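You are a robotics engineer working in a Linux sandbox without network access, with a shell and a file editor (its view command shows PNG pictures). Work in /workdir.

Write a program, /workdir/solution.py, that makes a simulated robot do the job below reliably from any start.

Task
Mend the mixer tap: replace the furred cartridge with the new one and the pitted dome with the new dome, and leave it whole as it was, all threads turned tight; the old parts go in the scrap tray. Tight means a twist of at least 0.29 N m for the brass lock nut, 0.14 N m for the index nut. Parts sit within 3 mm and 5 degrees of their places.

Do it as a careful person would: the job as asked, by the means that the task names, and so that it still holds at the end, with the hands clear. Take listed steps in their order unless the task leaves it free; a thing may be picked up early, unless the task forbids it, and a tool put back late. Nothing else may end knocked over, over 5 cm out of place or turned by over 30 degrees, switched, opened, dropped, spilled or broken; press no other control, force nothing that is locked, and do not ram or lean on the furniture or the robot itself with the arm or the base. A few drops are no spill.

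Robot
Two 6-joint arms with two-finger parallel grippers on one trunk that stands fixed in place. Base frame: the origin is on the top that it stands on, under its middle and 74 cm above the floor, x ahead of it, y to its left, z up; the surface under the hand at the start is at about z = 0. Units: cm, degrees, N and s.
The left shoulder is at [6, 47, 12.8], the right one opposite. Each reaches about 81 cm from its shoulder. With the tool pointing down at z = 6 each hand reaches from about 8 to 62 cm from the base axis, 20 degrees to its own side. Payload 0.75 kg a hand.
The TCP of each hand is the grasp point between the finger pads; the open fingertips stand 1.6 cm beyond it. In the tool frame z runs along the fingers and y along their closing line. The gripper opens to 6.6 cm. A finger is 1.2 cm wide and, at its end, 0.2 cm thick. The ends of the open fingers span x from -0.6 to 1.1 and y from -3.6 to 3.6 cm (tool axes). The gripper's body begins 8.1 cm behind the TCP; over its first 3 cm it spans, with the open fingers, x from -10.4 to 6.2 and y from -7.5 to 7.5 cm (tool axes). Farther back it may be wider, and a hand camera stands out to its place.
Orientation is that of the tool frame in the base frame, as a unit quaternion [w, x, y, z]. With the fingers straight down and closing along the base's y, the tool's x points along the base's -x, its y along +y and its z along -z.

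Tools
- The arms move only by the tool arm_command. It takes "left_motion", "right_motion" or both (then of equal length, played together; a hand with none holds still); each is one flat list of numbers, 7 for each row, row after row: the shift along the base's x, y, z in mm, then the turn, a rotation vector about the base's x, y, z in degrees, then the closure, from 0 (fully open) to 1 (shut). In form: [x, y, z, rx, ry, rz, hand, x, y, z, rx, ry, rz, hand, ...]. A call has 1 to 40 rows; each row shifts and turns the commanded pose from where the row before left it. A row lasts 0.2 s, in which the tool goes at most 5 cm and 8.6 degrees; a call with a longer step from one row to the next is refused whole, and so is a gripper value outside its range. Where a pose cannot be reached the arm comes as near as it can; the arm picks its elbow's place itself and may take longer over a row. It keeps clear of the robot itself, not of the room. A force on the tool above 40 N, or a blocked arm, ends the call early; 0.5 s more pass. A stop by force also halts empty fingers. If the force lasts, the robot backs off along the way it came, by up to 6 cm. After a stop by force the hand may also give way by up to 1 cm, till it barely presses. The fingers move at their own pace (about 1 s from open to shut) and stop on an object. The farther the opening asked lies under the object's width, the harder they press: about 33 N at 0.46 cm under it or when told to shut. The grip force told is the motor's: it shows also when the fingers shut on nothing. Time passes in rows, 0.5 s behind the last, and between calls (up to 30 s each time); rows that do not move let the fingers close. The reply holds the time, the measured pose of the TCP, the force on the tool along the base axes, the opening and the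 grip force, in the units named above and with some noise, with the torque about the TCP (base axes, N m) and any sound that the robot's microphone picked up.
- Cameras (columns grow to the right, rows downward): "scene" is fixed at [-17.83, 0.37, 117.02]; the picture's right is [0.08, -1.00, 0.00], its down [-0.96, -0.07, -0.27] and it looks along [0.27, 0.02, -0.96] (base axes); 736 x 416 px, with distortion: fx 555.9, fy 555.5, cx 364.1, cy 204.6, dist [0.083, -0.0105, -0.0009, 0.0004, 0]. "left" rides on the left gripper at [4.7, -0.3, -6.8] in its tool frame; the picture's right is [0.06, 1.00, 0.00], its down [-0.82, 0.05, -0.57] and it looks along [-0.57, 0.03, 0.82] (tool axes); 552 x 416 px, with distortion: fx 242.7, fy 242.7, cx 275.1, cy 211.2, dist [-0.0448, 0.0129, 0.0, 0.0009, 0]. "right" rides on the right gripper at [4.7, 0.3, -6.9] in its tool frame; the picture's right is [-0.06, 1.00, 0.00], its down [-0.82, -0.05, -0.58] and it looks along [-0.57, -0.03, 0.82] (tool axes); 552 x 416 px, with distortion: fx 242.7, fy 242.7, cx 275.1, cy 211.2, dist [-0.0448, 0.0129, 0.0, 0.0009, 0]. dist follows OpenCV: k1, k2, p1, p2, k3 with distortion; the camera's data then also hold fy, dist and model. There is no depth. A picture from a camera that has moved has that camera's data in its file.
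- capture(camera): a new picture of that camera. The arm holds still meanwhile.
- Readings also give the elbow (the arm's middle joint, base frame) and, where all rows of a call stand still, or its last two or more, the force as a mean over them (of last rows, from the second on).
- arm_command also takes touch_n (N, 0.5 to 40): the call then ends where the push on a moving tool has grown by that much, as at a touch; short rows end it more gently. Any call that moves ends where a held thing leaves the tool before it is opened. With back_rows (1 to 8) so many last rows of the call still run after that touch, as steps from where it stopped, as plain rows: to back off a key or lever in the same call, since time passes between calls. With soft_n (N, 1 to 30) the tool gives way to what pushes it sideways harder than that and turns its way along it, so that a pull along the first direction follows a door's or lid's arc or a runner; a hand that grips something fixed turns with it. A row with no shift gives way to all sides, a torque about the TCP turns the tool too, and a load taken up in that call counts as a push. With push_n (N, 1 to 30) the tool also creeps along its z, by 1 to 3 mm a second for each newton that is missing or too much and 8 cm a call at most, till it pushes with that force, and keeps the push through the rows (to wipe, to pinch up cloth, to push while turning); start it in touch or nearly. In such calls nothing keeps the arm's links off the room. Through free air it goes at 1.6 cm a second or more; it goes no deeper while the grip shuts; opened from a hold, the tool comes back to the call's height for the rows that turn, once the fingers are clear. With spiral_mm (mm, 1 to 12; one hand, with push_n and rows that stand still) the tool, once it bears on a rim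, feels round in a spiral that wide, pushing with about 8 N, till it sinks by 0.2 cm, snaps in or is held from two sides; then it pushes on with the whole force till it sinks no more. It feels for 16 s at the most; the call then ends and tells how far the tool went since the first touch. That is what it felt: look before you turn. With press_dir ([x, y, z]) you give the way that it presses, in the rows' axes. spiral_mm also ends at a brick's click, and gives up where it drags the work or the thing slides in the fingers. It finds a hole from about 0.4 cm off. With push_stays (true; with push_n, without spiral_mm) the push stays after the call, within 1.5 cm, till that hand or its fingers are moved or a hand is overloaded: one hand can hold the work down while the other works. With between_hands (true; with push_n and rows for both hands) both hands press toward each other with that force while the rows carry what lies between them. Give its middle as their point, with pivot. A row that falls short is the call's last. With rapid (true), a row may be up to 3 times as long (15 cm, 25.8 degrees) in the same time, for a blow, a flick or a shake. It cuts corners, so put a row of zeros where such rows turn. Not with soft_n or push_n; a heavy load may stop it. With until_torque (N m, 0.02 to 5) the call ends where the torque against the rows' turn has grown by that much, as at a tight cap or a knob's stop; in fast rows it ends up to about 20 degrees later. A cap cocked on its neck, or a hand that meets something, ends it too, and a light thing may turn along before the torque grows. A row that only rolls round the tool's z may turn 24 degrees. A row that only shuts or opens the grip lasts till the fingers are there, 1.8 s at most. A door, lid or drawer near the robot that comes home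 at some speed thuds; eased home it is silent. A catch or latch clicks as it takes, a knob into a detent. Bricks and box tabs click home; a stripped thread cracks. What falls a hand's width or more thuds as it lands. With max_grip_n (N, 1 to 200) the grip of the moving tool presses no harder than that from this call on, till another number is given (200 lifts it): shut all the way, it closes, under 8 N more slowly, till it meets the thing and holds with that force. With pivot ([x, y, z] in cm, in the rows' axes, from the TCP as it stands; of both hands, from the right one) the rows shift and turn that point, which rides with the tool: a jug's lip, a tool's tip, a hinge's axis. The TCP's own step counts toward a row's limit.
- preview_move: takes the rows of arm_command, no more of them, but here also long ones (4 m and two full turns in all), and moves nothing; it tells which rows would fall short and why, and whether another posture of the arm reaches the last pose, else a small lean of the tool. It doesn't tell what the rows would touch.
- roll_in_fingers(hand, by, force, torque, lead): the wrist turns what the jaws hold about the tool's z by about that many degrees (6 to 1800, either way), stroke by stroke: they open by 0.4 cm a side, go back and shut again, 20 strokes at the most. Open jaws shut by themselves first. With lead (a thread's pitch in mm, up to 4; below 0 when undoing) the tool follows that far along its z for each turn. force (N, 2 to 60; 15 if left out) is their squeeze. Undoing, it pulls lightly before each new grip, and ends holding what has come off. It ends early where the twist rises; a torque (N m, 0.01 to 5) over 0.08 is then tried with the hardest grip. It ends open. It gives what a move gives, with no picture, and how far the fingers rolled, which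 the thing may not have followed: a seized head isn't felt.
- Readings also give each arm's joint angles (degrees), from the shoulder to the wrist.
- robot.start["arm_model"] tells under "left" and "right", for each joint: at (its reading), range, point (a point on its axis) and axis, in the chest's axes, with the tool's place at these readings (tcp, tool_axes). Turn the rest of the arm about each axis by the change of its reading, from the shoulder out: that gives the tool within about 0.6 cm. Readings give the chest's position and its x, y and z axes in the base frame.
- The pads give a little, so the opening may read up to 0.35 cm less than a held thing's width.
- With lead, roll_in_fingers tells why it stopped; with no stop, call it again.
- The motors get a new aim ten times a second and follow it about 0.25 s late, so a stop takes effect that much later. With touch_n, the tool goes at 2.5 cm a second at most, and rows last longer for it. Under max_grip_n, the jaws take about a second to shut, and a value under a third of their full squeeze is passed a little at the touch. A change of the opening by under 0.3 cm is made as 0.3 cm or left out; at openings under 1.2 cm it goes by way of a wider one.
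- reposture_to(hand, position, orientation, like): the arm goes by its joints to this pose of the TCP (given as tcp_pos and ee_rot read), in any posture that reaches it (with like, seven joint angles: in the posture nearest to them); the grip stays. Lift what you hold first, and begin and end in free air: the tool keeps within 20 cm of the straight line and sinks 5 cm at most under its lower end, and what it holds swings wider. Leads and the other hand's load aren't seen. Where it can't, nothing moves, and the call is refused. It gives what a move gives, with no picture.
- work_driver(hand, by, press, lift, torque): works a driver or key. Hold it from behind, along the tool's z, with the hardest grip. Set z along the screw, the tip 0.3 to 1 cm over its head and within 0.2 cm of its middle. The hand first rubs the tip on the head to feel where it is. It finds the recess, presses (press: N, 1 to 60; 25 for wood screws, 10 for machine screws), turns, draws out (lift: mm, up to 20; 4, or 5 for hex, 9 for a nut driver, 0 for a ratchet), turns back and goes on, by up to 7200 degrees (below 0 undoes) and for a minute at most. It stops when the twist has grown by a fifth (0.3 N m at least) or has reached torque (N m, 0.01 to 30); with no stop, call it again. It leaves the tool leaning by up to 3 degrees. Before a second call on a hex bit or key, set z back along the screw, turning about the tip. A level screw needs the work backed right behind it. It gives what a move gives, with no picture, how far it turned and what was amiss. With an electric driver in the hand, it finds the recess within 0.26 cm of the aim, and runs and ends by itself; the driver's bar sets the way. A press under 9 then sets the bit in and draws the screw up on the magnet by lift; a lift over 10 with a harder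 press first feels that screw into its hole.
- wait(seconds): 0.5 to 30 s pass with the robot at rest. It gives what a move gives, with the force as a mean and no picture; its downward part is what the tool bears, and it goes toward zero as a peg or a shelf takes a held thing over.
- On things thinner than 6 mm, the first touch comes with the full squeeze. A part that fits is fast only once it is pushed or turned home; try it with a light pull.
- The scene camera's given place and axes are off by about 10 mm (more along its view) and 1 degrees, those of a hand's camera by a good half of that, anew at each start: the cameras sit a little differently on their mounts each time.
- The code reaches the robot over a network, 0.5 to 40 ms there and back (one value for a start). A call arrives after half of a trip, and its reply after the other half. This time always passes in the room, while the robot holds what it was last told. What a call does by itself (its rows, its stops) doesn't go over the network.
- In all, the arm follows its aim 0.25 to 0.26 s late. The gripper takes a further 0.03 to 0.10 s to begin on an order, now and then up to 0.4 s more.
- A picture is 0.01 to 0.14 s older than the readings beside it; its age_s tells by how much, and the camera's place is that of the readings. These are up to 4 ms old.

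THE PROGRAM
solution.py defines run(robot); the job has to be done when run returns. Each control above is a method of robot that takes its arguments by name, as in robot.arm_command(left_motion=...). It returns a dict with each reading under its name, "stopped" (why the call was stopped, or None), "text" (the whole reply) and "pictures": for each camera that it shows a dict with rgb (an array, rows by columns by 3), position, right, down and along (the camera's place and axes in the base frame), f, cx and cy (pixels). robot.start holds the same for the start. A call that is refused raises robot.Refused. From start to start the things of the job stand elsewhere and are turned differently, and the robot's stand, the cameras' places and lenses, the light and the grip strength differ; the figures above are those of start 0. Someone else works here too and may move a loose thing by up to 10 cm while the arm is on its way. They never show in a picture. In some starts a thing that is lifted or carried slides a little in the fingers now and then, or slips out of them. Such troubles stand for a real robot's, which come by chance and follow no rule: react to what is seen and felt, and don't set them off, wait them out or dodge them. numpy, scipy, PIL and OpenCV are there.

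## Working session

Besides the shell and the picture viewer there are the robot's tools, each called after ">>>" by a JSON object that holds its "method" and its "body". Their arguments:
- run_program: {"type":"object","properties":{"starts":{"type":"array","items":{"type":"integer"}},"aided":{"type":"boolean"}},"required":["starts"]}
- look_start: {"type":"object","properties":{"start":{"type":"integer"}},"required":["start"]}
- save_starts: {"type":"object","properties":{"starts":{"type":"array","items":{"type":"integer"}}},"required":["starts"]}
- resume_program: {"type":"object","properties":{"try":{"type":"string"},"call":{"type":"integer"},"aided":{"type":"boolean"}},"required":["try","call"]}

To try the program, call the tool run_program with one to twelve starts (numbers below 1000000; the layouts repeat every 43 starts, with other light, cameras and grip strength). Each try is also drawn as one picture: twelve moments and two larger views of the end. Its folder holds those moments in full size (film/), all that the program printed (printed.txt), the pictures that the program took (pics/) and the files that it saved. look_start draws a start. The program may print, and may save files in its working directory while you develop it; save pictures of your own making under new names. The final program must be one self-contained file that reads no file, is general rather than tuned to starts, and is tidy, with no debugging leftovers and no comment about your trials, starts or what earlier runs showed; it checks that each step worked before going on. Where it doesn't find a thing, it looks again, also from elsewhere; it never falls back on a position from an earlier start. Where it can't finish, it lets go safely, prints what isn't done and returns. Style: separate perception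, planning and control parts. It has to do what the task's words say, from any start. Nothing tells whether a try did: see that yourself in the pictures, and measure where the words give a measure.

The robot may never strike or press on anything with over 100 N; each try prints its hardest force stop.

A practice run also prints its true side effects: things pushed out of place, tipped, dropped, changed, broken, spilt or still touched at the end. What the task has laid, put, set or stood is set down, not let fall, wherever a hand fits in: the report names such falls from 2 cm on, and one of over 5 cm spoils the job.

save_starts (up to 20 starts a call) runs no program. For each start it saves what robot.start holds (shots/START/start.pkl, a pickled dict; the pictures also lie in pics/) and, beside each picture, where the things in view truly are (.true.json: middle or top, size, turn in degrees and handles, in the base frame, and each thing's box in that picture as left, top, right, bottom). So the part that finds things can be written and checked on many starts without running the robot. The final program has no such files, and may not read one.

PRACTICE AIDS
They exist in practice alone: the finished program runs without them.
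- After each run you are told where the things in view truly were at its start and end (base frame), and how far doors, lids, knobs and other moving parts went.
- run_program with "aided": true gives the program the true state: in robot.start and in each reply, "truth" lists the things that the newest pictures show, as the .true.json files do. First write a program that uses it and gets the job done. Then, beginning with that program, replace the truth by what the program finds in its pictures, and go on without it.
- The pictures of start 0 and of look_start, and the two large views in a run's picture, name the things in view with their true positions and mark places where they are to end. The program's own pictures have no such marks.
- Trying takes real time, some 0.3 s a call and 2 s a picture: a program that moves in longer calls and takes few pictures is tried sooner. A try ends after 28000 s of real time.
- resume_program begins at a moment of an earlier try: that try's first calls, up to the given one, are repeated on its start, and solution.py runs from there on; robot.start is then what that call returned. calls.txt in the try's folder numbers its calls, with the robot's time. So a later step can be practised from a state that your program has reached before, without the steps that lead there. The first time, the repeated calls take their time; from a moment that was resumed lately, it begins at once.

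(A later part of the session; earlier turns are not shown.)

```bash
cd /workdir/dev && cat p5_job.py x_dev.py
```

```text
# ======================================================================================
# The job
# ======================================================================================

Thread = namedtuple("Thread", "pitch turns tight")
THREADS = {LOCK_NUT: Thread(0.15, 3.0, 0.29), INDEX_NUT: Thread(0.08, 4.5, 0.14)}

# How a part goes onto the tap: the height at which its foot would catch if it were off centre,
# the height at which it comes to rest, and the push that it may take to get there.
Fitting = namedtuple("Fitting", "entry rest force")
FITTINGS = {NEW_CARTRIDGE: Fitting(13.9, 10.6, 27.0), LOCK_NUT: Fitting(15.9, 13.45, 4.0), NEW_DOME: Fitting(16.3, 12.9, 5.0),
            LEVER: Fitting(20.6, 17.3, 10.0), INDEX_NUT: Fitting(20.6, 20.1, 2.0)}


class Job:
    TRIES = 5

    def __init__(self, robot):
        self.robot, self.bench = robot, Bench()
        self.right, self.left = Hand(robot, "right", self.bench), Hand(robot, "left", self.bench)
        self.hand = self.right

    def steps(self):
        return [("finding the tap", self.survey),
                ("taking off the index nut", lambda: self.remove(INDEX_NUT, self.park)),
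                ("taking off the lever", lambda: self.remove(LEVER, self.park)),
                ("scrapping the pitted dome", lambda: self.remove(OLD_DOME, self.scrap)),
                ("taking off the lock nut", lambda: self.remove(LOCK_NUT, self.park)),
                ("scrapping the furred cartridge", lambda: self.remove(OLD_CARTRIDGE, self.scrap)),
                ("fitting the new cartridge", lambda: self.install(NEW_CARTRIDGE)),
                ("tightening the lock nut", lambda: self.install(LOCK_NUT)),
                ("fitting the new dome", lambda: self.install(NEW_DOME)),
                ("fitting the lever", lambda: self.install(LEVER)),
                ("tightening the index nut", lambda: self.install(INDEX_NUT))]

    # --- finding things ---

    def survey(self):
        bench, hand = self.bench, self.right
        if abs(self.left.pose.p[1]) < 38:
            self.left.retreat()
        hand.wake()
        views = []
        for pose in survey_poses(hand.model):
            hand.glide(pose)
            views.append(hand.look())
        middle = standing((28, 0, OLD_DOME.seat))
        domes = [seen for view in views for seen in find(view, OLD_DOME.shape, middle, 24.0, 3.0, count=3)]
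        for dome in sorted(domes, key=lambda seen: -seen.score)[:4]:
            close_views = hand.calibrate(standing(at_height(dome.pose.p, 0)), 20.0, INDEX_NUT.shape, INDEX_NUT.seat)
            if close_views:
                break
        else:
            raise Trouble("the tap is not to be seen")
        views += close_views
        self.square_up(views)
        bench.tap = hand.calibration.tap_pose()
        lever = spin(close_views, LEVER.shape, standing(at_height(hand.tap, LEVER.seat)))
        lever = refine(close_views, LEVER.shape, lever, lever, [0.05, 0.05, 0.1, 0, 0, 5])
        bench.lever_heading = heading(lever.R[:, 0])
        for view in views:
            bench.note(view)
        bench.tray = find_tray(views, hand.chain.shoulder + [20, 17, 0], 32.0)
        for part in (NEW_CARTRIDGE, NEW_DOME):
            seen = max((seen for view in views for seen in self.candidates(view, part)), key=lambda seen: seen.score, default=None)
            if seen:
                bench.loose[part] = seen.pose
            else:
                self.locate(part)

    def square_up(self, views):
        """Turn the calibrated frame so that the foot of the robot's mast lies where it belongs."""
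        hand = self.right
        for view in views:
            view.camera = hand.model.camera(view.joints)
        feet = [seen.pose.p for view in views for seen in find(view, MAST_FOOT, standing(MAST_PLACE), 4.0, 0.2, count=1)
                if seen.score > 0.2]
        if feet:
            foot = np.median(feet, 0)
            hand.calibration.swing(heading(MAST_PLACE - hand.chain.shoulder) - heading(foot - hand.chain.shoulder))
        for view in views:
            view.camera = hand.model.camera(view.joints)

    def candidates(self, view, part, near=None, reach=45.0):
        """Sightings of a loose part that don't coincide with anything else that is known."""
        others = cKDTree(self.bench.things(without=part)[:, :2])
        near = standing(at_height(self.bench.tap.p + [0, -15, 0] if near is None else near, 0))
        return [seen for seen in find(view, part.shape, near, reach, 0.2)
                if seen.score > Hand.SURE and others.query(seen.pose.p[:2])[0] > 0.5 * part.shape.radius]

    def wider_views(self):
        hand = self.hand
        for pose in survey_poses(hand.model):
            hand.go(pose)
            yield hand.look()
        for turned, side in itertools.product((0, 70, -70), range(0, 360, 90)):
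            yield hand.look_at(self.bench.tap.p + level(side + 45) * 13, turned)
        picture = self.robot.capture(camera="scene")["pictures"]["scene"]
        yield View(picture["rgb"], Lens(picture), given_pose(picture))

    def confirm(self, part, near, reach):
        for turned in (0, 70, -70):
            view = self.hand.look_at(near, turned)
            for seen in self.candidates(view, part, near, reach) if view else ():
                self.bench.loose[part] = seen.pose
                return seen.pose
        return None

    def locate(self, part):
        """Where the loose part stands now: first where it was last seen, then everywhere."""
        last = self.bench.loose.pop(part, None)
        place = self.confirm(part, last.p, 14.0) if last else None
        views = self.wider_views()
        while place is None:
            view = next(views, False)
            if view is False:
                raise Trouble(f"the {part.name} is not to be seen")
            for seen in self.candidates(view, part)[:2] if view else ():
                place = place or self.confirm(part, seen.pose.p, 4.0)
        return place

    def locate_tray(self):
        bench, views = self.bench, []
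        last, bench.tray = bench.tray, None
        near = [self.hand.look_at(last.p, turned) for turned in (30, -30)] if last else []
        views += filter(None, near)
        tray = find_tray(views, last.p, 20.0) if views else None
        wider = filter(None, self.wider_views())
        while tray is None:
            views.append(next(wider, None))
            if views[-1] is None:
                raise Trouble("the scrap tray is not to be seen")
            tray = find_tray(views, self.right.chain.shoulder + [20, 17, 0], 36.0)
        bench.tray = tray
        return views

    # --- moving parts ---

    def use(self, hand):
        """Work with this hand from now on, the other one out of its way."""
        if hand is not self.hand:
            self.hand.retreat()
            self.hand = hand
        if not hand.calibrated:
            hand.wake()
            top = self.bench.mounted[-1] if self.bench.mounted else None
            if not hand.calibrate(self.bench.tap, 0.3, top.shape if top else TAP_BODY, top.seat if top else 0.0):
                raise Trouble(f"the {hand.side} hand doesn't find the tap")

    def plan_pick(self, hand, part, place):
        """The best grasp of a loose part with which this hand can also bring it to the tap."""
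        lift_to = self.bench.top + 1.0 + part.grip
        outward = heading(self.bench.tap.p - hand.chain.shoulder)
        pitches = [pitch for pitch in (0, 10, -10, 20, -20, 30, -30, 40) if hand.model.joints_for(
            hand_pose(at_height(self.bench.tap.p, lift_to - 1), outward + (150 if pitch < 0 else 0), pitch)) is not None]
        yaws = np.arange(0, 360, 15)
        if part is LEVER:
            yaws = heading(place.R[:, 0]) + np.array([0, 25, -25, 155, -155])
        return choose_grasp(hand.model, self.bench.obstacles(part), place.p + UP * part.grip, hand.opening_for(part),
                            yaws, pitches, lift_to)

    def pick(self, part):
        """Find the loose part and take it, with the right hand unless the left has much more room."""
        self.use(self.right)
        place = self.locate(part)
        hand, grasp = self.right, self.plan_pick(self.right, part, place)
        if grasp is None or grasp.room < 1.0:
            other = self.plan_pick(self.left, part, place)
            if other and (grasp is None or other.room > grasp.room + 0.7):
                hand = self.left
        self.use(hand)
        if hand is self.left:
            place = self.locate(part)
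            grasp = self.plan_pick(hand, part, place)
        if grasp is None or grasp.room < 0:
            raise Trouble(f"the fingers can't get at the {part.name}")
        hand.grip(part, place, grasp.pose)
        hand.carry(part)

    def detach(self, part):
        """Take the topmost part off the tap; returns False if it isn't there."""
        self.use(self.right)
        hand = self.hand
        yaw = heading(hand.tap - hand.chain.shoulder)
        if part in THREADS:
            yaw = hand.stroke_yaw(-1)
        elif part is LEVER:
            yaw = self.bench.lever_heading + (180 if abs(wrap(self.bench.lever_heading - yaw)) > 150 else 0)
        if not hand.grip_on_tap(part, yaw):
            self.bench.mounted.remove(part)
            self.bench.loose[part] = standing(hand.tap)
            return False
        if part in THREADS:
            hand.unscrew(part, THREADS[part])
        elif not hand.rises(3.6 if part.seat < TAP_BODY.height - 2 else 1.5, 30.0):
            raise Trouble(f"the {part.name} doesn't come off")
        hand.carry(part)
        return True

    def fetch(self, part):
        if not (part in self.bench.mounted and self.detach(part)):
            self.pick(part)

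    def plan_put(self, foot, yaws):
        """How to turn the hand so that the held part stands upright at `foot`."""
        hand, part = self.hand, self.hand.part
        point = foot + UP * np.linalg.norm(hand.hold.p)
        grasp = choose_grasp(hand.model, self.bench.obstacles(), point, min(MAX_OPENING, part.width + 1.2), yaws,
                             [hand.upright_pitch()], point[2] + 4)
        if grasp is None:
            raise Trouble(f"the hand can't bring the {part.name} to its place")
        return grasp.pose.R

    def hand_yaws_for(self, part_heading):
        hand = self.hand
        if hand.part is not LEVER:
            return np.arange(0, 360, 15)
        upright = hand_pose((0, 0, 0), 0, hand.upright_pitch())
        return [part_heading - heading((upright.R @ hand.hold.R)[:, 0])]

    def park(self):
        """Set the held part down on a bare spot."""
        hand, part = self.hand, self.hand.part
        for _ in range(self.TRIES):
            spot = self.bench.parking_spot(part, hand.chain.shoulder)
            if spot is None:
                break
            view = hand.look_at(spot.p)
            if view and spot_is_bare(view, part.shape, spot):
                return hand.set_down(spot.p, self.plan_put(spot.p, self.hand_yaws_for(heading(spot.R[:, 0]))))
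            self.bench.taken_spots.append(spot.p)
        raise Trouble(f"there is no room to put the {part.name} down")

    def scrap(self):
        """Set the held part down in the scrap tray."""
        bench, part = self.bench, self.hand.part
        before = bench.tray
        self.locate_tray()
        for other, pose in bench.loose.items():
            if before and np.abs(before.to_local(pose.p)[:2]).max() < TRAY_HALF:
                bench.loose[other] = pose.shifted(bench.tray.p - before.p)
        spot = bench.tray_spot(part).p
        self.hand.set_down(spot, self.plan_put(spot, self.hand_yaws_for(0)))
        if not bench.in_tray(bench.loose[part].p, 0.7 * part.shape.radius):
            raise Trouble(f"the {part.name} is not in the tray")

    def mount(self, part):
        """Bring the held part onto the tap and make it fast."""
        hand, fitting = self.hand, FITTINGS[part]
        if part in THREADS:
            if abs(hand.upright_pitch()) > 5:
                raise Trouble(f"the {part.name} is askew in the fingers")
            rotation = hand.on_axis(0, hand.stroke_yaw(1)).R
        else:
            rotation = self.plan_put(at_height(hand.tap, fitting.rest),
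                                     self.hand_yaws_for(self.bench.lever_heading))
        hand.heard = []
        hand.lower_onto_tap(rotation, fitting)
        hand.part = None
        self.bench.mounted.append(part)
        if part in THREADS:
            twist = hand.screw_on(part, THREADS[part])
            print(f"The {part.name} is tightened to about {twist:.2f} N m.")
        else:
            hand.release(hand.opening_for(part))
        if part is LEVER and "snap" not in hand.heard and not hand.push_home(part, 1.8, 30.0):
            raise Trouble("the lever doesn't snap onto the stem")
        self.check_seat(part)

    def check_seat(self, part):
        hand = self.hand
        hand.open(hand.opening_for(part))
        above = Pose(at_height(hand.pose.p, part.seat + part.grip + 3.0), hand.pose.R)
        hand.glide(hand.model.reaching(above) or above, step=0.8)
        seen = hand.see_on_tap(part, 1.5)
        if seen is None or seen.p[2] - part.seat > 0.28:
            raise Trouble(f"the {part.name} doesn't sit in its place")
        if part is LEVER and abs(wrap(heading(seen.R[:, 0]) - self.bench.lever_heading)) > 3.5:
            raise Trouble("the lever doesn't point the way it did")

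    # --- steps, each tried again after a mishap ---

    def persist(self, part, finish):
        """Take the part from wherever it is and `finish` with it."""
        for attempt in range(1, self.TRIES + 1):
            try:
                if attempt > 1:
                    self.free_hand()
                self.fetch(part)
                return finish()
            except Trouble as trouble:
                self.note_loss()
                if attempt == self.TRIES:
                    raise
                print(f"{str(trouble).capitalize()}; trying again.")

    def note_loss(self):
        """A part that has left the fingers is sought below them: on the tap, if that is there."""
        hand, bench = self.hand, self.bench
        if hand.part and not hand.held:
            if np.linalg.norm((hand.foot - hand.tap)[:2]) < 3:
                bench.mounted.append(hand.part)
            else:
                bench.loose[hand.part] = standing(at_height(hand.foot, 0))
            hand.part = None

    def free_hand(self):
        """Put down what the hand holds, or let go of what it grips, and rise."""
        hand = self.hand
        if hand.part:
            self.park()
        else:
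            if hand.held:
                hand.slide(hand.pose.shifted(-UP * 2), 3.0)
            hand.release(max(hand.width + 1.2, 4.0))
        above = Pose(at_height(hand.pose.p, max(hand.pose.p[2], hand.carry_height)), hand.pose.R)
        hand.go(hand.model.reaching(above) or above)

    def remove(self, part, put_away):
        self.persist(part, put_away)

    def install(self, part):
        self.persist(part, lambda: self.mount(part))

    def stand_clear(self):
        try:
            self.free_hand()
            self.hand.retreat()
        except Trouble as trouble:
            print(f"The hand could not be brought clear: {trouble}.")


def run(robot):
    job = Job(robot)
    steps = job.steps()
    try:
        while steps:
            steps[0][1]()
            steps.pop(0)
    except Trouble as trouble:
        print(f"Stopped: {trouble}. Not done: {', '.join(name for name, _ in steps)}.")
    job.stand_clear()
    if not steps:
        print("The tap is mended.")


# ---- development harness: logging only ----
import pickle,time,traceback,os,resource
np.set_printoptions(precision=2, suppress=True, linewidth=220)
LOGF=None; META=[]; DEV=dict(n=0,truth=None,job=None,depth=0,pic=0,t=0)
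def log(*a):
    global LOGF
    if LOGF is None: LOGF=open('log.txt','w')
    print('%4d'%DEV['n']+' '*DEV['depth'],*a,file=LOGF); LOGF.flush()
class Spy:
    def __init__(s,robot): s.robot=robot; s.start=robot.start; s.Refused=robot.Refused
    def __getattr__(s,name):
        def f(**kw):
            DEV['n']+=1; r=getattr(s.robot,name)(**kw)
            if name=='capture': DEV['truth']=r.get('truth'); DEV['pic']+=1; return r
            extra=[l for l in r['text'].split('\n') if l and not l.startswith(('t:','left_','right_','chest','right joints allow','left joints allow','stops so far','taken'))]
            if extra: log('TEXT',name,extra)
            DEV['t']=r['t']
            return r
        return f
def fmt(x):
    if isinstance(x,Part): return x.name
    if isinstance(x,Shape): return next((p.name for p in ALLP if p.shape is x),'shape')
    if isinstance(x,Pose): return '%s/%.0f'%(x.p,heading(x.R[:,0])) if x.R[2,2]>0 else '%s/y%.0f/t%.0f'%(x.p,yaw_of(x),np.degrees(np.arccos(min(1,-x.R[2,2]))))
    if isinstance(x,Sighting): return '%s s%.2f'%(fmt(x.pose),x.score)
    if isinstance(x,Grasp): return '%s room %.1f'%(fmt(x.pose),x.room)
    if isinstance(x,float): return '%.2f'%x
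    if isinstance(x,np.ndarray): return str(x) if x.size<=6 and x.ndim==1 else '.'
    if isinstance(x,(list,tuple)): return '['+', '.join(fmt(v) for v in x[:3])+']'
    if isinstance(x,(View,Hand,Job,ArmModel)) or callable(x): return getattr(x,'side','') or '.'
    return str(x)
ALLP=[INDEX_NUT,LEVER,LOCK_NUT,OLD_DOME,NEW_DOME,OLD_CARTRIDGE,NEW_CARTRIDGE]
def truth_of(part):
    for t in DEV['truth'] or []:
        if part.name in t['name'] and 'centre' in t:
            c=np.array([*t['centre'][:2],t['foot_top_z'][0]],float)
            if part is LEVER: c-=level(t['yaw']+270)*3.45
            return c,t['yaw']+270,t['tilt']
def traced(cls,name,enter=False,after=None):
    f=getattr(cls,name)
    def g(*a,**k):
        if enter: log('>',name,*map(fmt,a[1:])); DEV['depth']+=1
        try: r=f(*a,**k)
        except Trouble as e:
            if not getattr(e,'told',0): e.told=1; log('!! TROUBLE in',name,e,'p',DEV['job'].hand.pose.p,'w',DEV['job'].hand.width)
            raise
        finally: DEV['depth']-=enter
        if not enter: log(name,*map(fmt,a[1:]),'->',fmt(r),*(after(a,r) if after else ()))
        return r
    setattr(cls,name,g)
for n in('survey','remove','install','pick','detach','park','scrap','mount','locate','locate_tray','free_hand','check_seat'): traced(Job,n,True)
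for n in('plan_pick',): traced(Job,n)
for n in('grip','grip_on_tap','set_down','unscrew','screw_on','lower_onto_tap','push_home','calibrate'): traced(Hand,n,True)
def vs(h,part,pose):
    t=truth_of(part)
    if not t or pose is None: return ()
    T=DEV.get('tap'); return ('TRUE',t[0],'tilt',t[2],'err',pose.p-t[0]-(h.tap-T if T is not None else 0))
traced(Hand,'measure',after=lambda a,r:vs(a[0],a[1],r))
traced(Hand,'inspect',after=lambda a,r:(a[0].part.name,'hold',a[0].hold.p,'pitch %.1f'%a[0].upright_pitch(),'s%.2f'%DEV['held'].score,*vs(a[0],a[0].part,a[0].pose@a[0].hold)))
traced(Hand,'slide',after=lambda a,r:('p',a[0].pose.p,'F',a[0].force))
traced(Hand,'close'); traced(Hand,'see_on_tap',after=lambda a,r:('s%.2f'%DEV['ontap'].score,*vs(a[0],a[1],r))); traced(Hand,'_tighten',after=lambda a,r:('z %.2f'%a[0].pose.p[2],np.array(DEV.pop('tw',[])[-22:])))
traced(Calibration,'fit_fingers'); traced(Calibration,'swing')
traced(Calibration,'fit_tap',after=lambda a,r:([len(m[1]) for m in a[0].marks],'q',a[0].quality(),a[0].model.errors,a[0].tap))
_roll=Hand.roll
def roll(s,a,**k):
    r=_roll(s,a,**k)
    if 0<a<50: DEV.setdefault('tw',[]).append(s.twist)
    return r
Hand.roll=roll
_settle=Hand.settle
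def settle(s,g,point=(0,0,0),**k):
    r=_settle(s,g,point,**k)
    if not r: log('settle failed',s.error(g,point))
    return r
Hand.settle=settle
_find,_held,_ontap=find,find_held,find_on_tap
def find_on_tap(view,shape,seat,rise):
    r=DEV['ontap']=_ontap(view,shape,seat,rise); META.append(dict(kind='ontap',pic=view.pic,shape=fmt(shape),near=tuple(seat),reach=rise,cam=tuple(view.camera),res=[(tuple(r.pose),r.score)])); return r
_read=Arm._read
def read(s,r):
    _read(s,r)
    if hasattr(s,'aim'):
        st=[f.name for f in traceback.extract_stack() if f.name not in('g','read','_call','_send','_follow','f','<lambda>')][-4:]
        DEV.setdefault('cf',open('steps.txt','w')) if 'cf' not in DEV else 0
        print(DEV['n'],s.side[0],'/'.join(st),s.pose.p,'j6 %.0f'%s.q[5],'F',s.force,'tw %.2f w %.2f'%(s.twist,s.width),'lag',s.aim-s.q,file=DEV['cf'],flush=True)
Arm._read=read
def find(view,shape,near,reach,*a,**k):
    r=_find(view,shape,near,reach,*a,**k); META.append(dict(kind='find',pic=view.pic,shape=fmt(shape),near=tuple(near),reach=reach,cam=tuple(view.camera),res=[(tuple(x.pose),x.score) for x in r]))
    if DEV['job'].bench.tap and 'locate' in ''.join(x.name for x in traceback.extract_stack()) or reach in(3.,2.): log('   find',view.pic,fmt(shape),fmt(r))
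    return r
def find_held(view,shape,exp):
    r=DEV['held']=_held(view,shape,exp); META.append(dict(kind='held',pic=view.pic,shape=fmt(shape),near=tuple(exp),cam=tuple(view.camera),res=[(tuple(r.pose),r.score)])); return r
_vinit=View.__init__
def vinit(s,rgb,lens,camera,covered=(),joints=None):
    _vinit(s,rgb,lens,camera,covered,joints); s.pic=DEV['pic']; h=DEV['job'].hand
    META.append(dict(kind='view',pic=s.pic,lens=lens.__dict__,cam=tuple(camera),covered=covered,q=joints,side=h.side,w=h.width,tool=tuple(h.pose),errors=h.model.errors.copy(),truth=DEV['truth'],tap=h.tap))
View.__init__=vinit
_survey=Job.survey
def survey(s):
    T={t['name']:t for t in s.robot.start.get('truth',[])}
    _survey(s); b=s.bench
    if 'index nut' in T: DEV['tap']=at_height(T['index nut']['centre'],0)
    log('TAP',fmt(b.tap),'true',DEV.get('tap'),'lever %.1f'%b.lever_heading,'tray',fmt(b.tray),T.get('scrap tray',{}).get('centre'),[(p.name,v.p,T.get(p.name,{}).get('centre')) for p,v in b.loose.items()])
    im=np.zeros((*b.bare.shape,3),np.uint8); im[b.seen]=90; im[b.bare]=(90,160,210); im[b.white&~b.bare]=255; im=cv2.resize(im,None,fx=5,fy=5,interpolation=0)
    for P,col in((b.clutter(),None),(b.things(),(0,160,0))):
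        for x,y,z in P[np.argsort(P[:,2])]: cv2.circle(im,(int((y+72.5)*5),int((x+14.5)*5)),1,col or ((0,0,255) if z>5 else (255,0,0)),-1)
    cv2.imwrite('map.png',im[::-1,::-1])
Job.survey=survey
_jinit=Job.__init__
def jinit(s,robot): _jinit(s,robot); DEV['job']=s
Job.__init__=jinit
_steps=Job.steps
Job.steps=lambda s:_steps(s)[:globals().get('NSTEPS',99)]
_run=run
def run(robot):
    t0=time.time(); c0=time.process_time()
    try: _run(Spy(robot))
    except Exception: log(traceback.format_exc()); raise
    finally:
        log('END t',DEV['t'],'real %.0f cpu %.0f mem %.0f'%(time.time()-t0,time.process_time()-c0,resource.getrusage(resource.RUSAGE_SELF).ru_maxrss/1024))
        h=DEV['job'].right; pickle.dump(dict(meta=META,errors=h.model.errors,tap=h.tap,start={k:v for k,v in robot.start.items()}),open('meta.pkl','wb'))
```

```bash
cd /workdir/dev && cat p1_see.py
```

```text
# ======================================================================================
# Perception
# ======================================================================================


def ramp(values, low, high):
    return np.clip((values - low) / (high - low), 0.0, 1.0)


def sample(image, pixels):
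    """The image at these pixels, interpolated; 0 outside it. An image of bytes reads from 0 to 1."""
    flat = np.asarray(pixels, np.float32).reshape(-1, 2)
    width = 1024
    padded = np.resize(flat, (-(-max(len(flat), 1) // width) * width, 2)).reshape(-1, width, 2)
    values = cv2.remap(image, padded, None, cv2.INTER_LINEAR, borderMode=cv2.BORDER_CONSTANT, borderValue=0)
    values = values.reshape(-1, *image.shape[2:])[:len(flat)].reshape(*np.shape(pixels)[:-1], *image.shape[2:])
    return values / np.float32(255) if image.dtype == np.uint8 else values


def square_grid(reach, step):
    side = np.arange(-int(reach / step), int(reach / step) + 1) * step
    return np.stack(np.meshgrid(side, side), -1)


class View:
    """A picture with its camera: colours relative to the wooden top, and the run of its edges."""

    def __init__(self, rgb, lens, camera, covered=(), joints=None):
        self.lens, self.camera, self.joints = lens, camera, joints
        self.rgb = cv2.GaussianBlur(np.ascontiguousarray(rgb, np.uint8), (0, 0), 0.7)
        mask = np.full(rgb.shape[:2], 255, np.uint8)
        for polygon in covered:
            cv2.fillPoly(mask, [np.round(polygon).astype(np.int32)], 0)
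        self.open = cv2.erode(mask, np.ones((7, 7), np.uint8), borderValue=0)
        tone = np.log(self.rgb + np.float32(8))
        self.paints = self._paints(tone)
        dx, dy = (cv2.Sobel(tone, cv2.CV_32F, *order, scale=1 / 8) for order in ((1, 0), (0, 1)))
        run = np.stack([(dx * dx - dy * dy).mean(2), (2 * dx * dy).mean(2), (dx * dx + dy * dy).mean(2)], -1)
        run = cv2.GaussianBlur(run, (0, 0), 0.7)
        self.grain = run[..., :2] / (run[..., 2:] + 0.05 ** 2) * (self.open[..., None] > 0)

    def _paints(self, tone):
        blue, green = tone[..., 2] - tone[..., 0], tone[..., 1] - tone[..., 0]
        wood = (blue > -1.1) & (blue < -0.45) & (np.abs(green - 0.38 * blue) < 0.1) & (self.open > 0)
        wood_blue, wood_green = (np.median(blue[wood]), np.median(green[wood])) if wood.sum() > 500 else (-0.73, -0.28)
        self.blueness = cool = blue - wood_blue
        tint = green - wood_green - 0.42 * cool
        paints = {
            "wood": ramp(np.abs(cool), 0.33, 0.23) * ramp(np.abs(tint), 0.10, 0.05),
            "grey": ramp(cool, 0.18, 0.33) * ramp(cool, 1.05, 0.85) * ramp(np.abs(tint), 0.16, 0.10),
            "blue": ramp(cool, 0.8, 1.05) * ramp(tint, -0.25, -0.12),
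            "red": ramp(tint, -0.12, -0.25),
            "green": ramp(tint, 0.04, 0.11) * ramp(cool, 0.12, 0.3) * ramp(cool, 1.1, 0.9),
            "brass": ramp(tint, 0.05, 0.12) * ramp(cool, 0.2, 0.0),
        }
        light = tone.mean(2)
        paints["white"] = paints["grey"] * ramp(light - np.median(light[wood] if wood.any() else light), -0.2, 0.0)
        return {name: (paint * self.open).astype(np.uint8) for name, paint in paints.items()}

    def pixels(self, points):
        local = self.camera.to_local(points)
        return np.where(local[..., 2:] > 1.0, self.lens.project(local), -1e4)

    def on_level(self, pixels, z):
        """Where the rays through these pixels meet the level z."""
        rays = self.lens.rays(pixels) @ self.camera.R.T
        return self.camera.p + rays * ((z - self.camera.p[2]) / np.minimum(rays[:, 2], -1e-3))[:, None]

    def shows(self, paint, points):
        return sample(self.paints[paint], self.pixels(points))

    def sees(self, points):
        return sample(self.open, self.pixels(points))

    def edges_near(self, pixels, normals, reach):
        """The strongest edge across each normal: its place, and whether there is one."""
        steps = np.arange(-reach - 0.75, reach + 0.76, 0.25)
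        colours = sample(self.rgb, pixels[:, None] + normals[:, None] * steps[:, None])
        contrast = np.linalg.norm(colours[:, 6:] - colours[:, :-6], axis=2)
        contrast = cv2.GaussianBlur(contrast, (5, 1), 0)
        best = contrast.argmax(1)
        found = (best > 0) & (best < contrast.shape[1] - 1) & (contrast.max(1) > 0.035) & (sample(self.open, pixels) > 0.9)
        return pixels + normals * steps[3:-3][best][:, None], found


class Shape:
    """A turned part standing on z = 0. A row of its profile, from the foot to the top's middle,
    is (radius, height, whether a rim shows there, the paint up to the next row). `bars` are
    further straight edges."""

    SPACING = 0.2

    def __init__(self, profile, bars=()):
        corners = np.array([row[:2] for row in profile], float)
        self.radii, self.heights = corners.T
        self.radius, self.height = self.radii.max(), self.heights.max()
        self.face = self.heights[self.radii > 0.5 * self.radius].max()
        self.bars = np.array(bars, float)
        steps = np.diff(corners, axis=0)
        normals = np.vstack([[0, -1], unit(steps[:, ::-1] * [1, -1]), [0, 1]])
        self.rings = [(self._ring(r, z, self.SPACING), rim, normals[k:k + 2]) for k, (r, z, rim, _) in enumerate(profile) if r > 0]
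        self.walls = np.array([(*point, -step[0] / step[1]) for corner, step in zip(corners, steps) if step[1] > 0.3
                               for point in self._along(corner, step, self.SPACING)])
        patches = {}
        for corner, step, (_, _, _, paint) in zip(corners, steps, profile):
            for r, z in self._along(corner, step, 0.3 * self.radius) if paint else ():
                patches.setdefault(paint, []).append(self._ring(r, z, 0.3 * self.radius))
        self.patches = {paint: np.vstack(rings) for paint, rings in patches.items()}

    @staticmethod
    def _along(first, step, spacing):
        count = int(np.linalg.norm(step) / spacing) + 1
        return first + step * (np.arange(count)[:, None] + 0.5) / count

    @staticmethod
    def _ring(radius, z, spacing):
        count = max(8, int(2 * np.pi * radius / spacing))
        angles = 2 * np.pi * (np.arange(count) + 0.5) / count
        return np.c_[radius * np.cos(angles), radius * np.sin(angles), np.full(count, z)]

    def in_sight(self, points, eye):
        """Which of these points of the part it doesn't hide itself."""
        way = points[:, None] + unit(eye - points)[:, None] * np.geomspace(0.1, 8, 14)[:, None]
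        outer = np.interp(way[..., 2], self.heights + np.arange(len(self.heights)) * 1e-6, self.radii, 0, 0)
        return ~(np.linalg.norm(way[..., :2], axis=2) < outer - 0.03).any(1)

    def outline(self, eye):
        """Points of the edges that show from `eye`, and the edges' directions there."""
        points, runs = [], []
        for ring, rim, normals in self.rings:
            sight = eye - ring
            facing = np.c_[(sight[:, :2] * unit(ring[:, :2])).sum(1), sight[:, 2]] @ normals.T > 0
            points.append(ring[rim | (facing[:, 0] != facing[:, 1])])
            runs.append(np.cross(UP, points[-1]))
        r, z, slope = self.walls.T
        cosine = (r + slope * (z - eye[2])) / max(np.linalg.norm(eye[:2]), 1e-3)
        grazed = np.abs(cosine) < 1
        for side in (1, -1):
            angle = np.arctan2(eye[1], eye[0]) + side * np.arccos(cosine[grazed])
            outward = np.c_[np.cos(angle), np.sin(angle)]
            points.append(np.c_[outward * r[grazed, None], z[grazed]])
            runs.append(np.cross(np.c_[outward, slope[grazed]], points[-1] - eye))
        for first, last in self.bars:
            points.append(self._along(first, last - first, self.SPACING))
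            runs.append(np.tile(last - first, (len(points[-1]), 1)))
        points, runs = np.vstack(points), unit(np.vstack(runs))
        shown = self.in_sight(points, eye)
        return points[shown], runs[shown]


def shoulder(radius, height, rounding, paint, steps=3):
    """Profile rows of a rounded edge, from the wall to just short of the top face."""
    return [(radius - rounding * (1 - np.cos(a)), height - rounding * (1 - np.sin(a)), False, paint)
            for a in np.arange(steps) * np.pi / 2 / steps]


def dome_shape(wall, top):
    return Shape([(2.78, 0, True, wall), *shoulder(2.78, 4.4, 1.2, top, 5), (1.58, 4.4, False, top), (1.3, 4.4, True, None)])


def cartridge_shape(head, stem):
    return Shape([(1.75, 0, True, None), (1.75, 2.85, bool(head), head), (1.75, 5.05, False, head), (1.6, 5.2, False, head),
                  (1.2, 5.2, False, head), (1.2, 6.3, False, head), (1.1, 6.4, False, head), (0.46, 6.4, True, stem),
                  (0.46, 8.3, False, stem), (0.22, 8.45, False, stem), (0.22, 10.0, False, None)])


class Part:
    """A part of the tap: how high its foot sits on the tap, and where and how wide it is gripped."""

    def __init__(self, name, shape, seat, grip, width):
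        self.name, self.shape, self.seat, self.grip, self.width = name, shape, seat, grip, width


INDEX_NUT = Part("index nut", Shape([
    (1.2, 0, True, None), *shoulder(1.2, 1.6, 0.3, None, 2), (0.9, 1.6, True, "red"), (0.65, 1.6, True, None),
    (0.48, 1.6, True, "blue"), (0, 1.6, False, None)]), seat=19.7, grip=2.0, width=2.3)
LEVER = Part("lever", Shape([
    (2.18, 0, True, None), *shoulder(2.18, 2.4, 0.4, None, 2), (1.85, 2.4, True, "grey"), (0.3, 2.4, True, None)],
    bars=[[(2.5, y, 2.1), (9, y, 3.3)] for y in (1, -1)]), seat=17.3, grip=2.0, width=4.34)
LOCK_NUT = Part("lock nut", Shape([(2.36, 0, True, None), (2.36, 3.3, True, "brass"), (1.35, 3.3, True, None)]),
                seat=13.0, grip=2.7, width=4.7)
OLD_DOME = Part("pitted dome", dome_shape("green", "green"), seat=12.9, grip=3.0, width=5.35)
NEW_DOME = Part("new dome", dome_shape(None, "grey"), seat=12.9, grip=3.0, width=5.35)
OLD_CARTRIDGE = Part("furred cartridge", cartridge_shape(None, "brass"), seat=10.6, grip=5.5, width=3.37)
NEW_CARTRIDGE = Part("new cartridge", cartridge_shape("blue", None), seat=10.6, grip=5.5, width=3.37)
TAP_BODY = Shape([(2.7, 0, False, None), (2.7, 12.9, True, None), (2.0, 12.9, False, "brass"), (2.0, 13.9, True, "brass"),
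                  (1.8, 13.9, True, None)])
MAST_FOOT = Shape([(5.1, 0, True, "grey"), (5.1, 4.2, True, "grey"), (4.5, 4.2, False, None), (3.6, 4.2, False, None),
                   (3.6, 7.0, False, None)])
MAST_PLACE = np.array([-0.2, 0.0, 0.0])
BOARD_HEIGHT, BOARD_HALF, SPOUT_HEADING = 4.3, np.array([4.5, 7.8]), 120.0
TRAY_FLOOR, TRAY_RIM, TRAY_HALF = 0.4, 2.5, 6.2

Sighting = namedtuple("Sighting", "pose score")


def standing(point, yaw=0.0):
    return Pose(np.array(point, float), turn(UP * yaw))


def drawn(view, shape, pose):
    """The part's outline at `pose`: points in its own frame, their pixels and the normals there."""
    points, runs = shape.outline(pose.to_local(view.camera.p))
    pixels = view.pixels(pose.to_world(points))
    along = view.pixels(pose.to_world(points + 0.01 * runs)) - pixels
    along /= np.linalg.norm(along, axis=1, keepdims=True) + 1e-9
    return points, pixels, np.c_[along[:, 1], -along[:, 0]]


def edge_match(view, pixels, normals):
    """How well the picture's edges run along an outline; leading axes of `pixels` are hypotheses."""
    doubled = np.c_[normals[:, 0] ** 2 - normals[:, 1] ** 2, 2 * normals[:, 0] * normals[:, 1]]
    seen = np.maximum(sample(view.open, pixels).sum(-1), 0.6 * len(normals) + 1)
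    return (sample(view.grain, pixels) * doubled).sum((-1, -2)) / seen


def paint_share(view, paint, points):
    """How much of these points shows the paint; leading axes of `points` are hypotheses."""
    pixels = view.pixels(points)
    seen = np.maximum(sample(view.open, pixels).sum(-1), 0.6 * points.shape[-2] + 1e-3)
    return sample(view.paints[paint], pixels).sum(-1) / seen


def judge(view, shape, pose):
    """From 0 to 1: how well both the outline and the colours of the part show at `pose`."""
    eye = pose.to_local(view.camera.p)
    colours = [paint_share(view, paint, pose.to_world(points[shape.in_sight(points, eye)]))
               for paint, points in shape.patches.items()]
    return float(max(edge_match(view, *drawn(view, shape, pose)[1:]), 0.0) * ramp(min(colours), 0.1, 0.55))


def align(view, shape, pose, reach, depth):
    """Shift the part across the line of sight, and by up to `depth` along it, to the best match."""
    _, pixels, normals = drawn(view, shape, pose)
    middle = view.camera.to_local(pose.to_world(UP * shape.face))
    centre, distance = view.lens.project(middle), np.linalg.norm(middle)
    reach *= view.lens.f / max(middle[2], 3.0)
    shifts = square_grid(reach + 1.5, max(1.2, reach / 12)).reshape(-1, 2)
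    steps = min(int(depth / distance / 0.035), 10)
    best = (-1.0, 1.0, np.zeros(2))
    for scale in 1 + 0.035 * np.arange(-steps, steps + 1):
        scores = edge_match(view, centre + (pixels - centre) / scale + shifts[:, None], normals)
        if scores.max() > best[0]:
            best = (scores.max(), scale, shifts[scores.argmax()])
    moved = unit(view.lens.rays(centre + best[2])[0]) * distance * best[1]
    return pose.shifted(view.camera.R @ (moved - middle))


def spin(views, shape, pose, reach=180.0):
    """Turn the part about its own axis to where its bars match best."""
    poses = [Pose(pose.p, pose.R @ turn(UP * angle)) for angle in np.arange(-reach, reach, 1.5)]
    points = np.vstack([np.linspace(first, last, 20) for first, last in shape.bars])
    runs = np.repeat(shape.bars[:, 1] - shape.bars[:, 0], 20, axis=0)
    inside = np.linspace(*shape.bars.mean(0), 20)

    def match(view, turned):
        pixels = view.pixels(turned.to_world(points))
        along = view.pixels(turned.to_world(points + 1e-3 * runs)) - pixels
        normals = along[:, ::-1] * [1, -1] / (np.linalg.norm(along, axis=1, keepdims=True) + 1e-9)
        return edge_match(view, pixels, normals) + paint_share(view, "grey", turned.to_world(inside))

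    return max(poses, key=lambda turned: sum(match(view, turned) for view in views))


def refine(views, shape, pose, prior, spread):
    """Fit the outline to the edges. `spread`: how far the place and the turn may lie from `prior`."""
    spread = np.maximum(np.asarray(spread, float), 1e-3)
    middle = UP * shape.face

    def moved(x):
        rotation = turn(x[3:]) @ pose.R
        return Pose(pose.to_world(middle) + x[:3] - rotation @ middle, rotation)

    def misfit(x):
        now = moved(x)
        gaps = np.concatenate([((view.pixels(now.to_world(points)) - edges) * normals).sum(1)
                               for view, points, edges, normals in pairs])
        stray = np.r_[now.to_world(middle) - prior.to_world(middle), rotvec_of(now.R @ prior.R.T)] / spread
        return np.r_[np.sign(gaps) * np.sqrt(np.log1p((gaps / 0.7) ** 2)) * 0.7, stray]

    x = np.zeros(6)
    for reach in (3.0, 2.0, 1.5):
        pairs = []
        for view in views:
            points, pixels, normals = drawn(view, shape, moved(x))
            edges, found = view.edges_near(pixels, normals, reach)
            pairs.append((view, points[found], edges[found], normals[found]))
        x = least_squares(misfit, x, x_scale=np.minimum(spread, [0.3, 0.3, 0.3, 3, 3, 3]), max_nfev=12).x
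    return moved(x)


def colour_seeds(view, shape, near, reach, count):
    """Places around `near`, on its level, where the part's colours stand out from their surroundings."""
    grid = square_grid(reach, 0.25 * shape.radius)
    places = np.dstack([grid, np.zeros(grid.shape[:2])]) + near.p
    shown = view.sees(places + near.R[:, 2] * shape.face) > 0
    turned = Pose(np.zeros(3), near.R)
    around = turned.to_world([level(a) * 1.6 * shape.radius + UP * shape.face for a in range(0, 360, 30)])
    contrast = np.zeros(grid.shape[:2], np.float32)
    for paint, points in shape.patches.items():
        points = turned.to_world(points[::len(points) // 40 + 1])
        scores = [paint_share(view, paint, some + points) - 0.6 * paint_share(view, paint, some + around)
                  for some in np.array_split(places[shown][:, None], shown.sum() // 2000 + 1)]
        contrast[shown] += np.concatenate(scores) / len(shape.patches)
    peaks = np.argwhere((contrast >= cv2.dilate(contrast, np.ones((5, 5), np.uint8))) & (contrast > 0.15))
    peaks = sorted(map(tuple, peaks), key=lambda peak: -contrast[peak])[:count]
    return [Pose(places[peak], near.R) for peak in peaks]


def find(view, shape, near, reach, depth=0.3, count=6):
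    """Sightings of a part within `reach` of the pose `near` and `depth` of its level, the best first."""
    sightings = []
    for seed in colour_seeds(view, shape, near, reach, count):
        pose = align(view, shape, seed, 0.3 * shape.radius, depth)
        if len(shape.bars):
            pose = spin([view], shape, pose)
        spread = [3, 3, depth / 2, 0, 0, 10 if len(shape.bars) else 0]
        pose = refine([view], shape, pose, Pose(seed.p, pose.R), spread)
        sightings.append(Sighting(pose, judge(view, shape, pose)))
    return sorted(sightings, key=lambda sighting: -sighting.score)


def find_held(view, shape, expected):
    """A sighting of the held part, in a level frame at the fingers whose y runs along their closing line."""
    pose = align(view, shape, expected, 1.0, 1.5)
    if len(shape.bars):
        pose = spin([view], shape, pose, 20.0)
    centred = Pose(pose.p * [1, 0, 1], pose.R)
    pose = refine([view], shape, pose, centred, [1, 0.1, 1, 0.5, 2.0, 10 if len(shape.bars) else 0])
    return Sighting(pose, judge(view, shape, pose))


def find_on_tap(view, shape, seat, rise):
    """The best sighting of a part on the tap's axis, at most `rise` above its seat."""
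    poses = [seat.shifted(UP * z) for z in np.arange(0.0, rise + 0.01, 0.3)]
    if len(shape.bars):
        poses = [spin([view], shape, pose, 9.0) for pose in poses]
    poses = sorted(poses, key=lambda pose: -judge(view, shape, pose))[:4]
    fits = [refine([view], shape, pose, pose, [0.08, 0.08, 0.3, 0, 0, 5 if len(shape.bars) else 0]) for pose in poses]
    return max((Sighting(pose, judge(view, shape, pose)) for pose in fits), key=lambda sighting: sighting.score)


def spot_is_bare(view, shape, pose):
    grid = square_grid(shape.radius + 1.5, 0.4).reshape(-1, 2)
    disc = np.c_[grid, np.zeros(len(grid))][np.linalg.norm(grid, axis=1) < shape.radius + 1.5]
    return paint_share(view, "wood", pose.to_world(disc)) > 0.93


def find_tray(views, near, reach):
    """The red tray's pose, or None unless the pictures show all of its rim."""
    step = 0.25
    grid = square_grid(reach, step)
    places = np.dstack([grid, np.zeros(grid.shape[:2])]) + at_height(near, TRAY_RIM)
    red, wood = (np.max([view.shows(paint, places) for view in views], 0) > 0.5 for paint in ("red", "wood"))
    unseen = np.max([view.sees(places) for view in views], 0) < 0.5
    count, labels, stats, _ = cv2.connectedComponentsWithStats(cv2.dilate((red & ~wood).astype(np.uint8), None))
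    if count < 2:
        return None
    tray = (labels == 1 + stats[1:, cv2.CC_STAT_AREA].argmax()) & red & ~wood
    centre, sides, angle = cv2.minAreaRect(places[tray][:, :2].astype(np.float32))
    cut_off = cv2.dilate(tray.astype(np.uint8), None)[unseen].sum() * step > 12
    if cut_off or min(sides) < 2 * TRAY_HALF - 0.5 or max(sides) > 2 * TRAY_HALF + 4:
        return None
    return standing((*centre, 0), angle + (90 if sides[1] > sides[0] else 0))


def finger_shadows(lens, mount, opening):
    """The two parts of a hand camera's picture that the fingers cover."""
    shadows = []
    for side in (1, -1):
        corners = np.array([[-2.7, 0.6, -5.4], [-0.1, 0, 1.6], [0.9, 0, 1.6], [0.9, 0.2, 1.55], [1.85, 2.3, -3.2]])
        pixels = lens.project(mount.to_local((corners + [0, opening / 2, 0]) * [1, side, 1]))
        heel = pixels[1] + unit(pixels[0] - pixels[1]) * 900
        shadows.append(np.vstack([heel, pixels[1:], pixels[-1] + [[side * 25, -22], [side * 900, -60], [side * 900, 900]]]))
    return shadows


class Calibration:
    """Finds an arm's errors, and the tap's place, from pictures of the fingers and of the tap."""

    FINGER_EDGES = [([0.886, 0.198, 1.54], [1.83, 2.285, -3.2], np.linspace(0.03, 0.7, 14), 1),
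                    ([0.856, 0.007, 1.596], [-0.074, -0.007, 1.565], np.linspace(0.25, 0.75, 5), -1),
                    ([-0.097, -0.006, 1.608], [-2.647, 0.709, -5.373], np.linspace(0.02, 0.9, 16), -1)]
    SCREWS = np.array([[x, y, BOARD_HEIGHT] for x in (3.4, -3.4) for y in (6.6, -6.6)])
    SPREAD = np.array([1.5, 1, 1, 3, 2, 3, 0.6, 0.5, 0.6, 0.4, 0.4, 0.4])

    def __init__(self, model):
        self.model = model
        self.finger_marks, self.marks = None, []
        self.tap, self.tap_guess, self.tap_spread = np.zeros(3), np.zeros(3), np.ones(3)

    def expect_tap(self, pose, spread, yaw_spread):
        self.tap = np.r_[pose.p[:2], heading(pose.R[:, 0])]
        self.tap_guess, self.tap_spread = self.tap.copy(), np.array([spread, spread, yaw_spread])

    def tap_pose(self, tap=None):
        x, y, yaw = self.tap if tap is None else tap
        return standing((x, y, 0), yaw)

    def _finger_outline(self, mount, opening):
        """Pixels along the fingers' edges, and the outward normals there."""
        points, runs = [], []
        for side, (first, last, shares, outward) in itertools.product((1, -1), self.FINGER_EDGES):
            run = np.subtract(last, first)
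            points.append((first + run * shares[:, None] + [0, opening / 2, 0]) * [1, side, 1])
            runs.append(np.tile(run * [1, side, 1] * side * outward * 1e-3, (len(shares), 1)))
        points, runs = np.vstack(points), np.vstack(runs)
        pixels = self.model.lens.project(mount.to_local(points))
        along = unit(self.model.lens.project(mount.to_local(points + runs)) - pixels)
        return pixels, along[:, ::-1] * [1, -1]

    def fit_fingers(self, rgb, opening):
        """Place the camera on the hand by the fingers' edges; returns the share of them that fits."""
        grey = cv2.GaussianBlur(rgb.astype(np.float32).mean(2), (0, 0), 0.7)
        tone, mount = np.log(grey + 15), self.model.given_mount

        def contrast(shift):
            pixels, normals = self._finger_outline(mount.shifted(shift), opening)
            return np.clip(sample(tone, pixels + 4 * normals) - sample(tone, pixels - 4 * normals), -0.2, 0.7).mean()

        shifts = itertools.product(np.linspace(-1.8, 1.8, 19), np.linspace(-1.4, 1.4, 15), np.linspace(-2, 2, 11))
        self.model.errors[6:] = np.r_[max(shifts, key=contrast), 0, 0, 0]
        for reach in (9, 4, 2):
            pixels, normals = self._finger_outline(self.model.mount(), opening)
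            across = pixels[:, None] + normals[:, None] * np.arange(-reach, reach + 0.01, 0.1)[:, None]
            rise = sample(grey, across + normals[:, None]) - sample(grey, across - normals[:, None])
            best = rise.argmax(1)
            inside = np.all((pixels > 12) & (pixels < np.array(grey.shape[::-1]) - 12), axis=1)
            found = (best > 0) & (best < rise.shape[1] - 1) & (rise.max(1) > 15) & inside
            self.finger_marks = (opening, across[np.arange(len(best)), best], normals, found)
            self.solve()
        return float(np.sum(np.abs(self._finger_misfit(self.model.errors)) < 1.0) / inside.sum())

    def _finger_misfit(self, errors):
        opening, edges, normals, found = self.finger_marks
        return ((self._finger_outline(self.model.mount(errors), opening)[0] - edges) * normals).sum(1)[found]

    def _mark_misfit(self, errors, tap):
        gaps = [self.model.lens.project(self.model.camera(joints, errors).to_local(self.tap_pose(tap).to_world(points))) - pixels
                for joints, points, pixels in self.marks]
        return np.vstack([np.zeros((0, 2)), *gaps])

    def solve(self):
        def misfit(x):
            return np.r_[x[:12] / self.SPREAD, (x[12:] - self.tap_guess) / self.tap_spread,
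                         self._finger_misfit(x[:12]), 2 * self._mark_misfit(x[:12], x[12:]).ravel()]

        x = least_squares(misfit, np.r_[self.model.errors, self.tap], loss="soft_l1", f_scale=1.5, max_nfev=25).x
        self.model.errors, self.tap = x[:12], x[12:]

    def _screws_in(self, view, reach):
        """The board's screws that show near their expected places: points of the tap, and pixels."""
        blobs = cv2.GaussianBlur(view.blueness, (0, 0), 1.4) - cv2.GaussianBlur(view.blueness, (0, 0), 4)
        around = 8 * np.array([level(a)[:2] for a in range(0, 360, 30)])
        marks = []
        for point, pixel in zip(self.SCREWS, view.pixels(self.tap_pose().to_world(self.SCREWS))):
            window = np.round(pixel) + square_grid(reach, 1.0).reshape(-1, 2)
            peak = window[sample(blobs, window).argmax()]
            top, sides = sample(blobs, peak[None])[0], sample(blobs, peak + np.array([[[-1, 0], [1, 0]], [[0, -1], [0, 1]]]))
            if top > max(0.08, sides.max()) and sample(view.paints["wood"], peak + around).min() > 0.4:
                marks.append((point, peak + (sides[:, 0] - sides[:, 1]) / (2 * (sides.sum(1) - 2 * top))))
        return marks

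    def fit_tap(self, views, shape, height, reach, screws):
        """Fit to the tap's topmost part, whose foot is at `height`, and to the screws within so many pixels."""
        self.marks = []
        for view in views:
            view.camera = self.model.camera(view.joints)
            marks = self._screws_in(view, screws) if screws else []
            for seen in find(view, shape, self.tap_pose().shifted(UP * height), reach, depth=0.6 * reach, count=2)[:1]:
                if seen.score > 0.25:
                    marks.append((UP * (height + shape.face), view.pixels(seen.pose.to_world(UP * shape.face))))
            if marks:
                self.marks.append((view.joints, *map(np.array, zip(*marks))))
        self.solve()
        for view in views:
            view.camera = self.model.camera(view.joints)

    def quality(self):
        """How many marks fit to within a pixel."""
        return int(np.sum(np.linalg.norm(self._mark_misfit(self.model.errors, self.tap), axis=1) < 1.0))

    def swing(self, angle):
        """Turn the whole calibrated frame about the shoulder, which pictures of the tap leave open."""
        pivot = at_height(self.model.chain.shoulder, 0)
        self.model.errors[0] += angle
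        self.tap = np.r_[(turn(UP * angle) @ (self.tap_pose().p - pivot) + pivot)[:2], self.tap[2] + angle]
```

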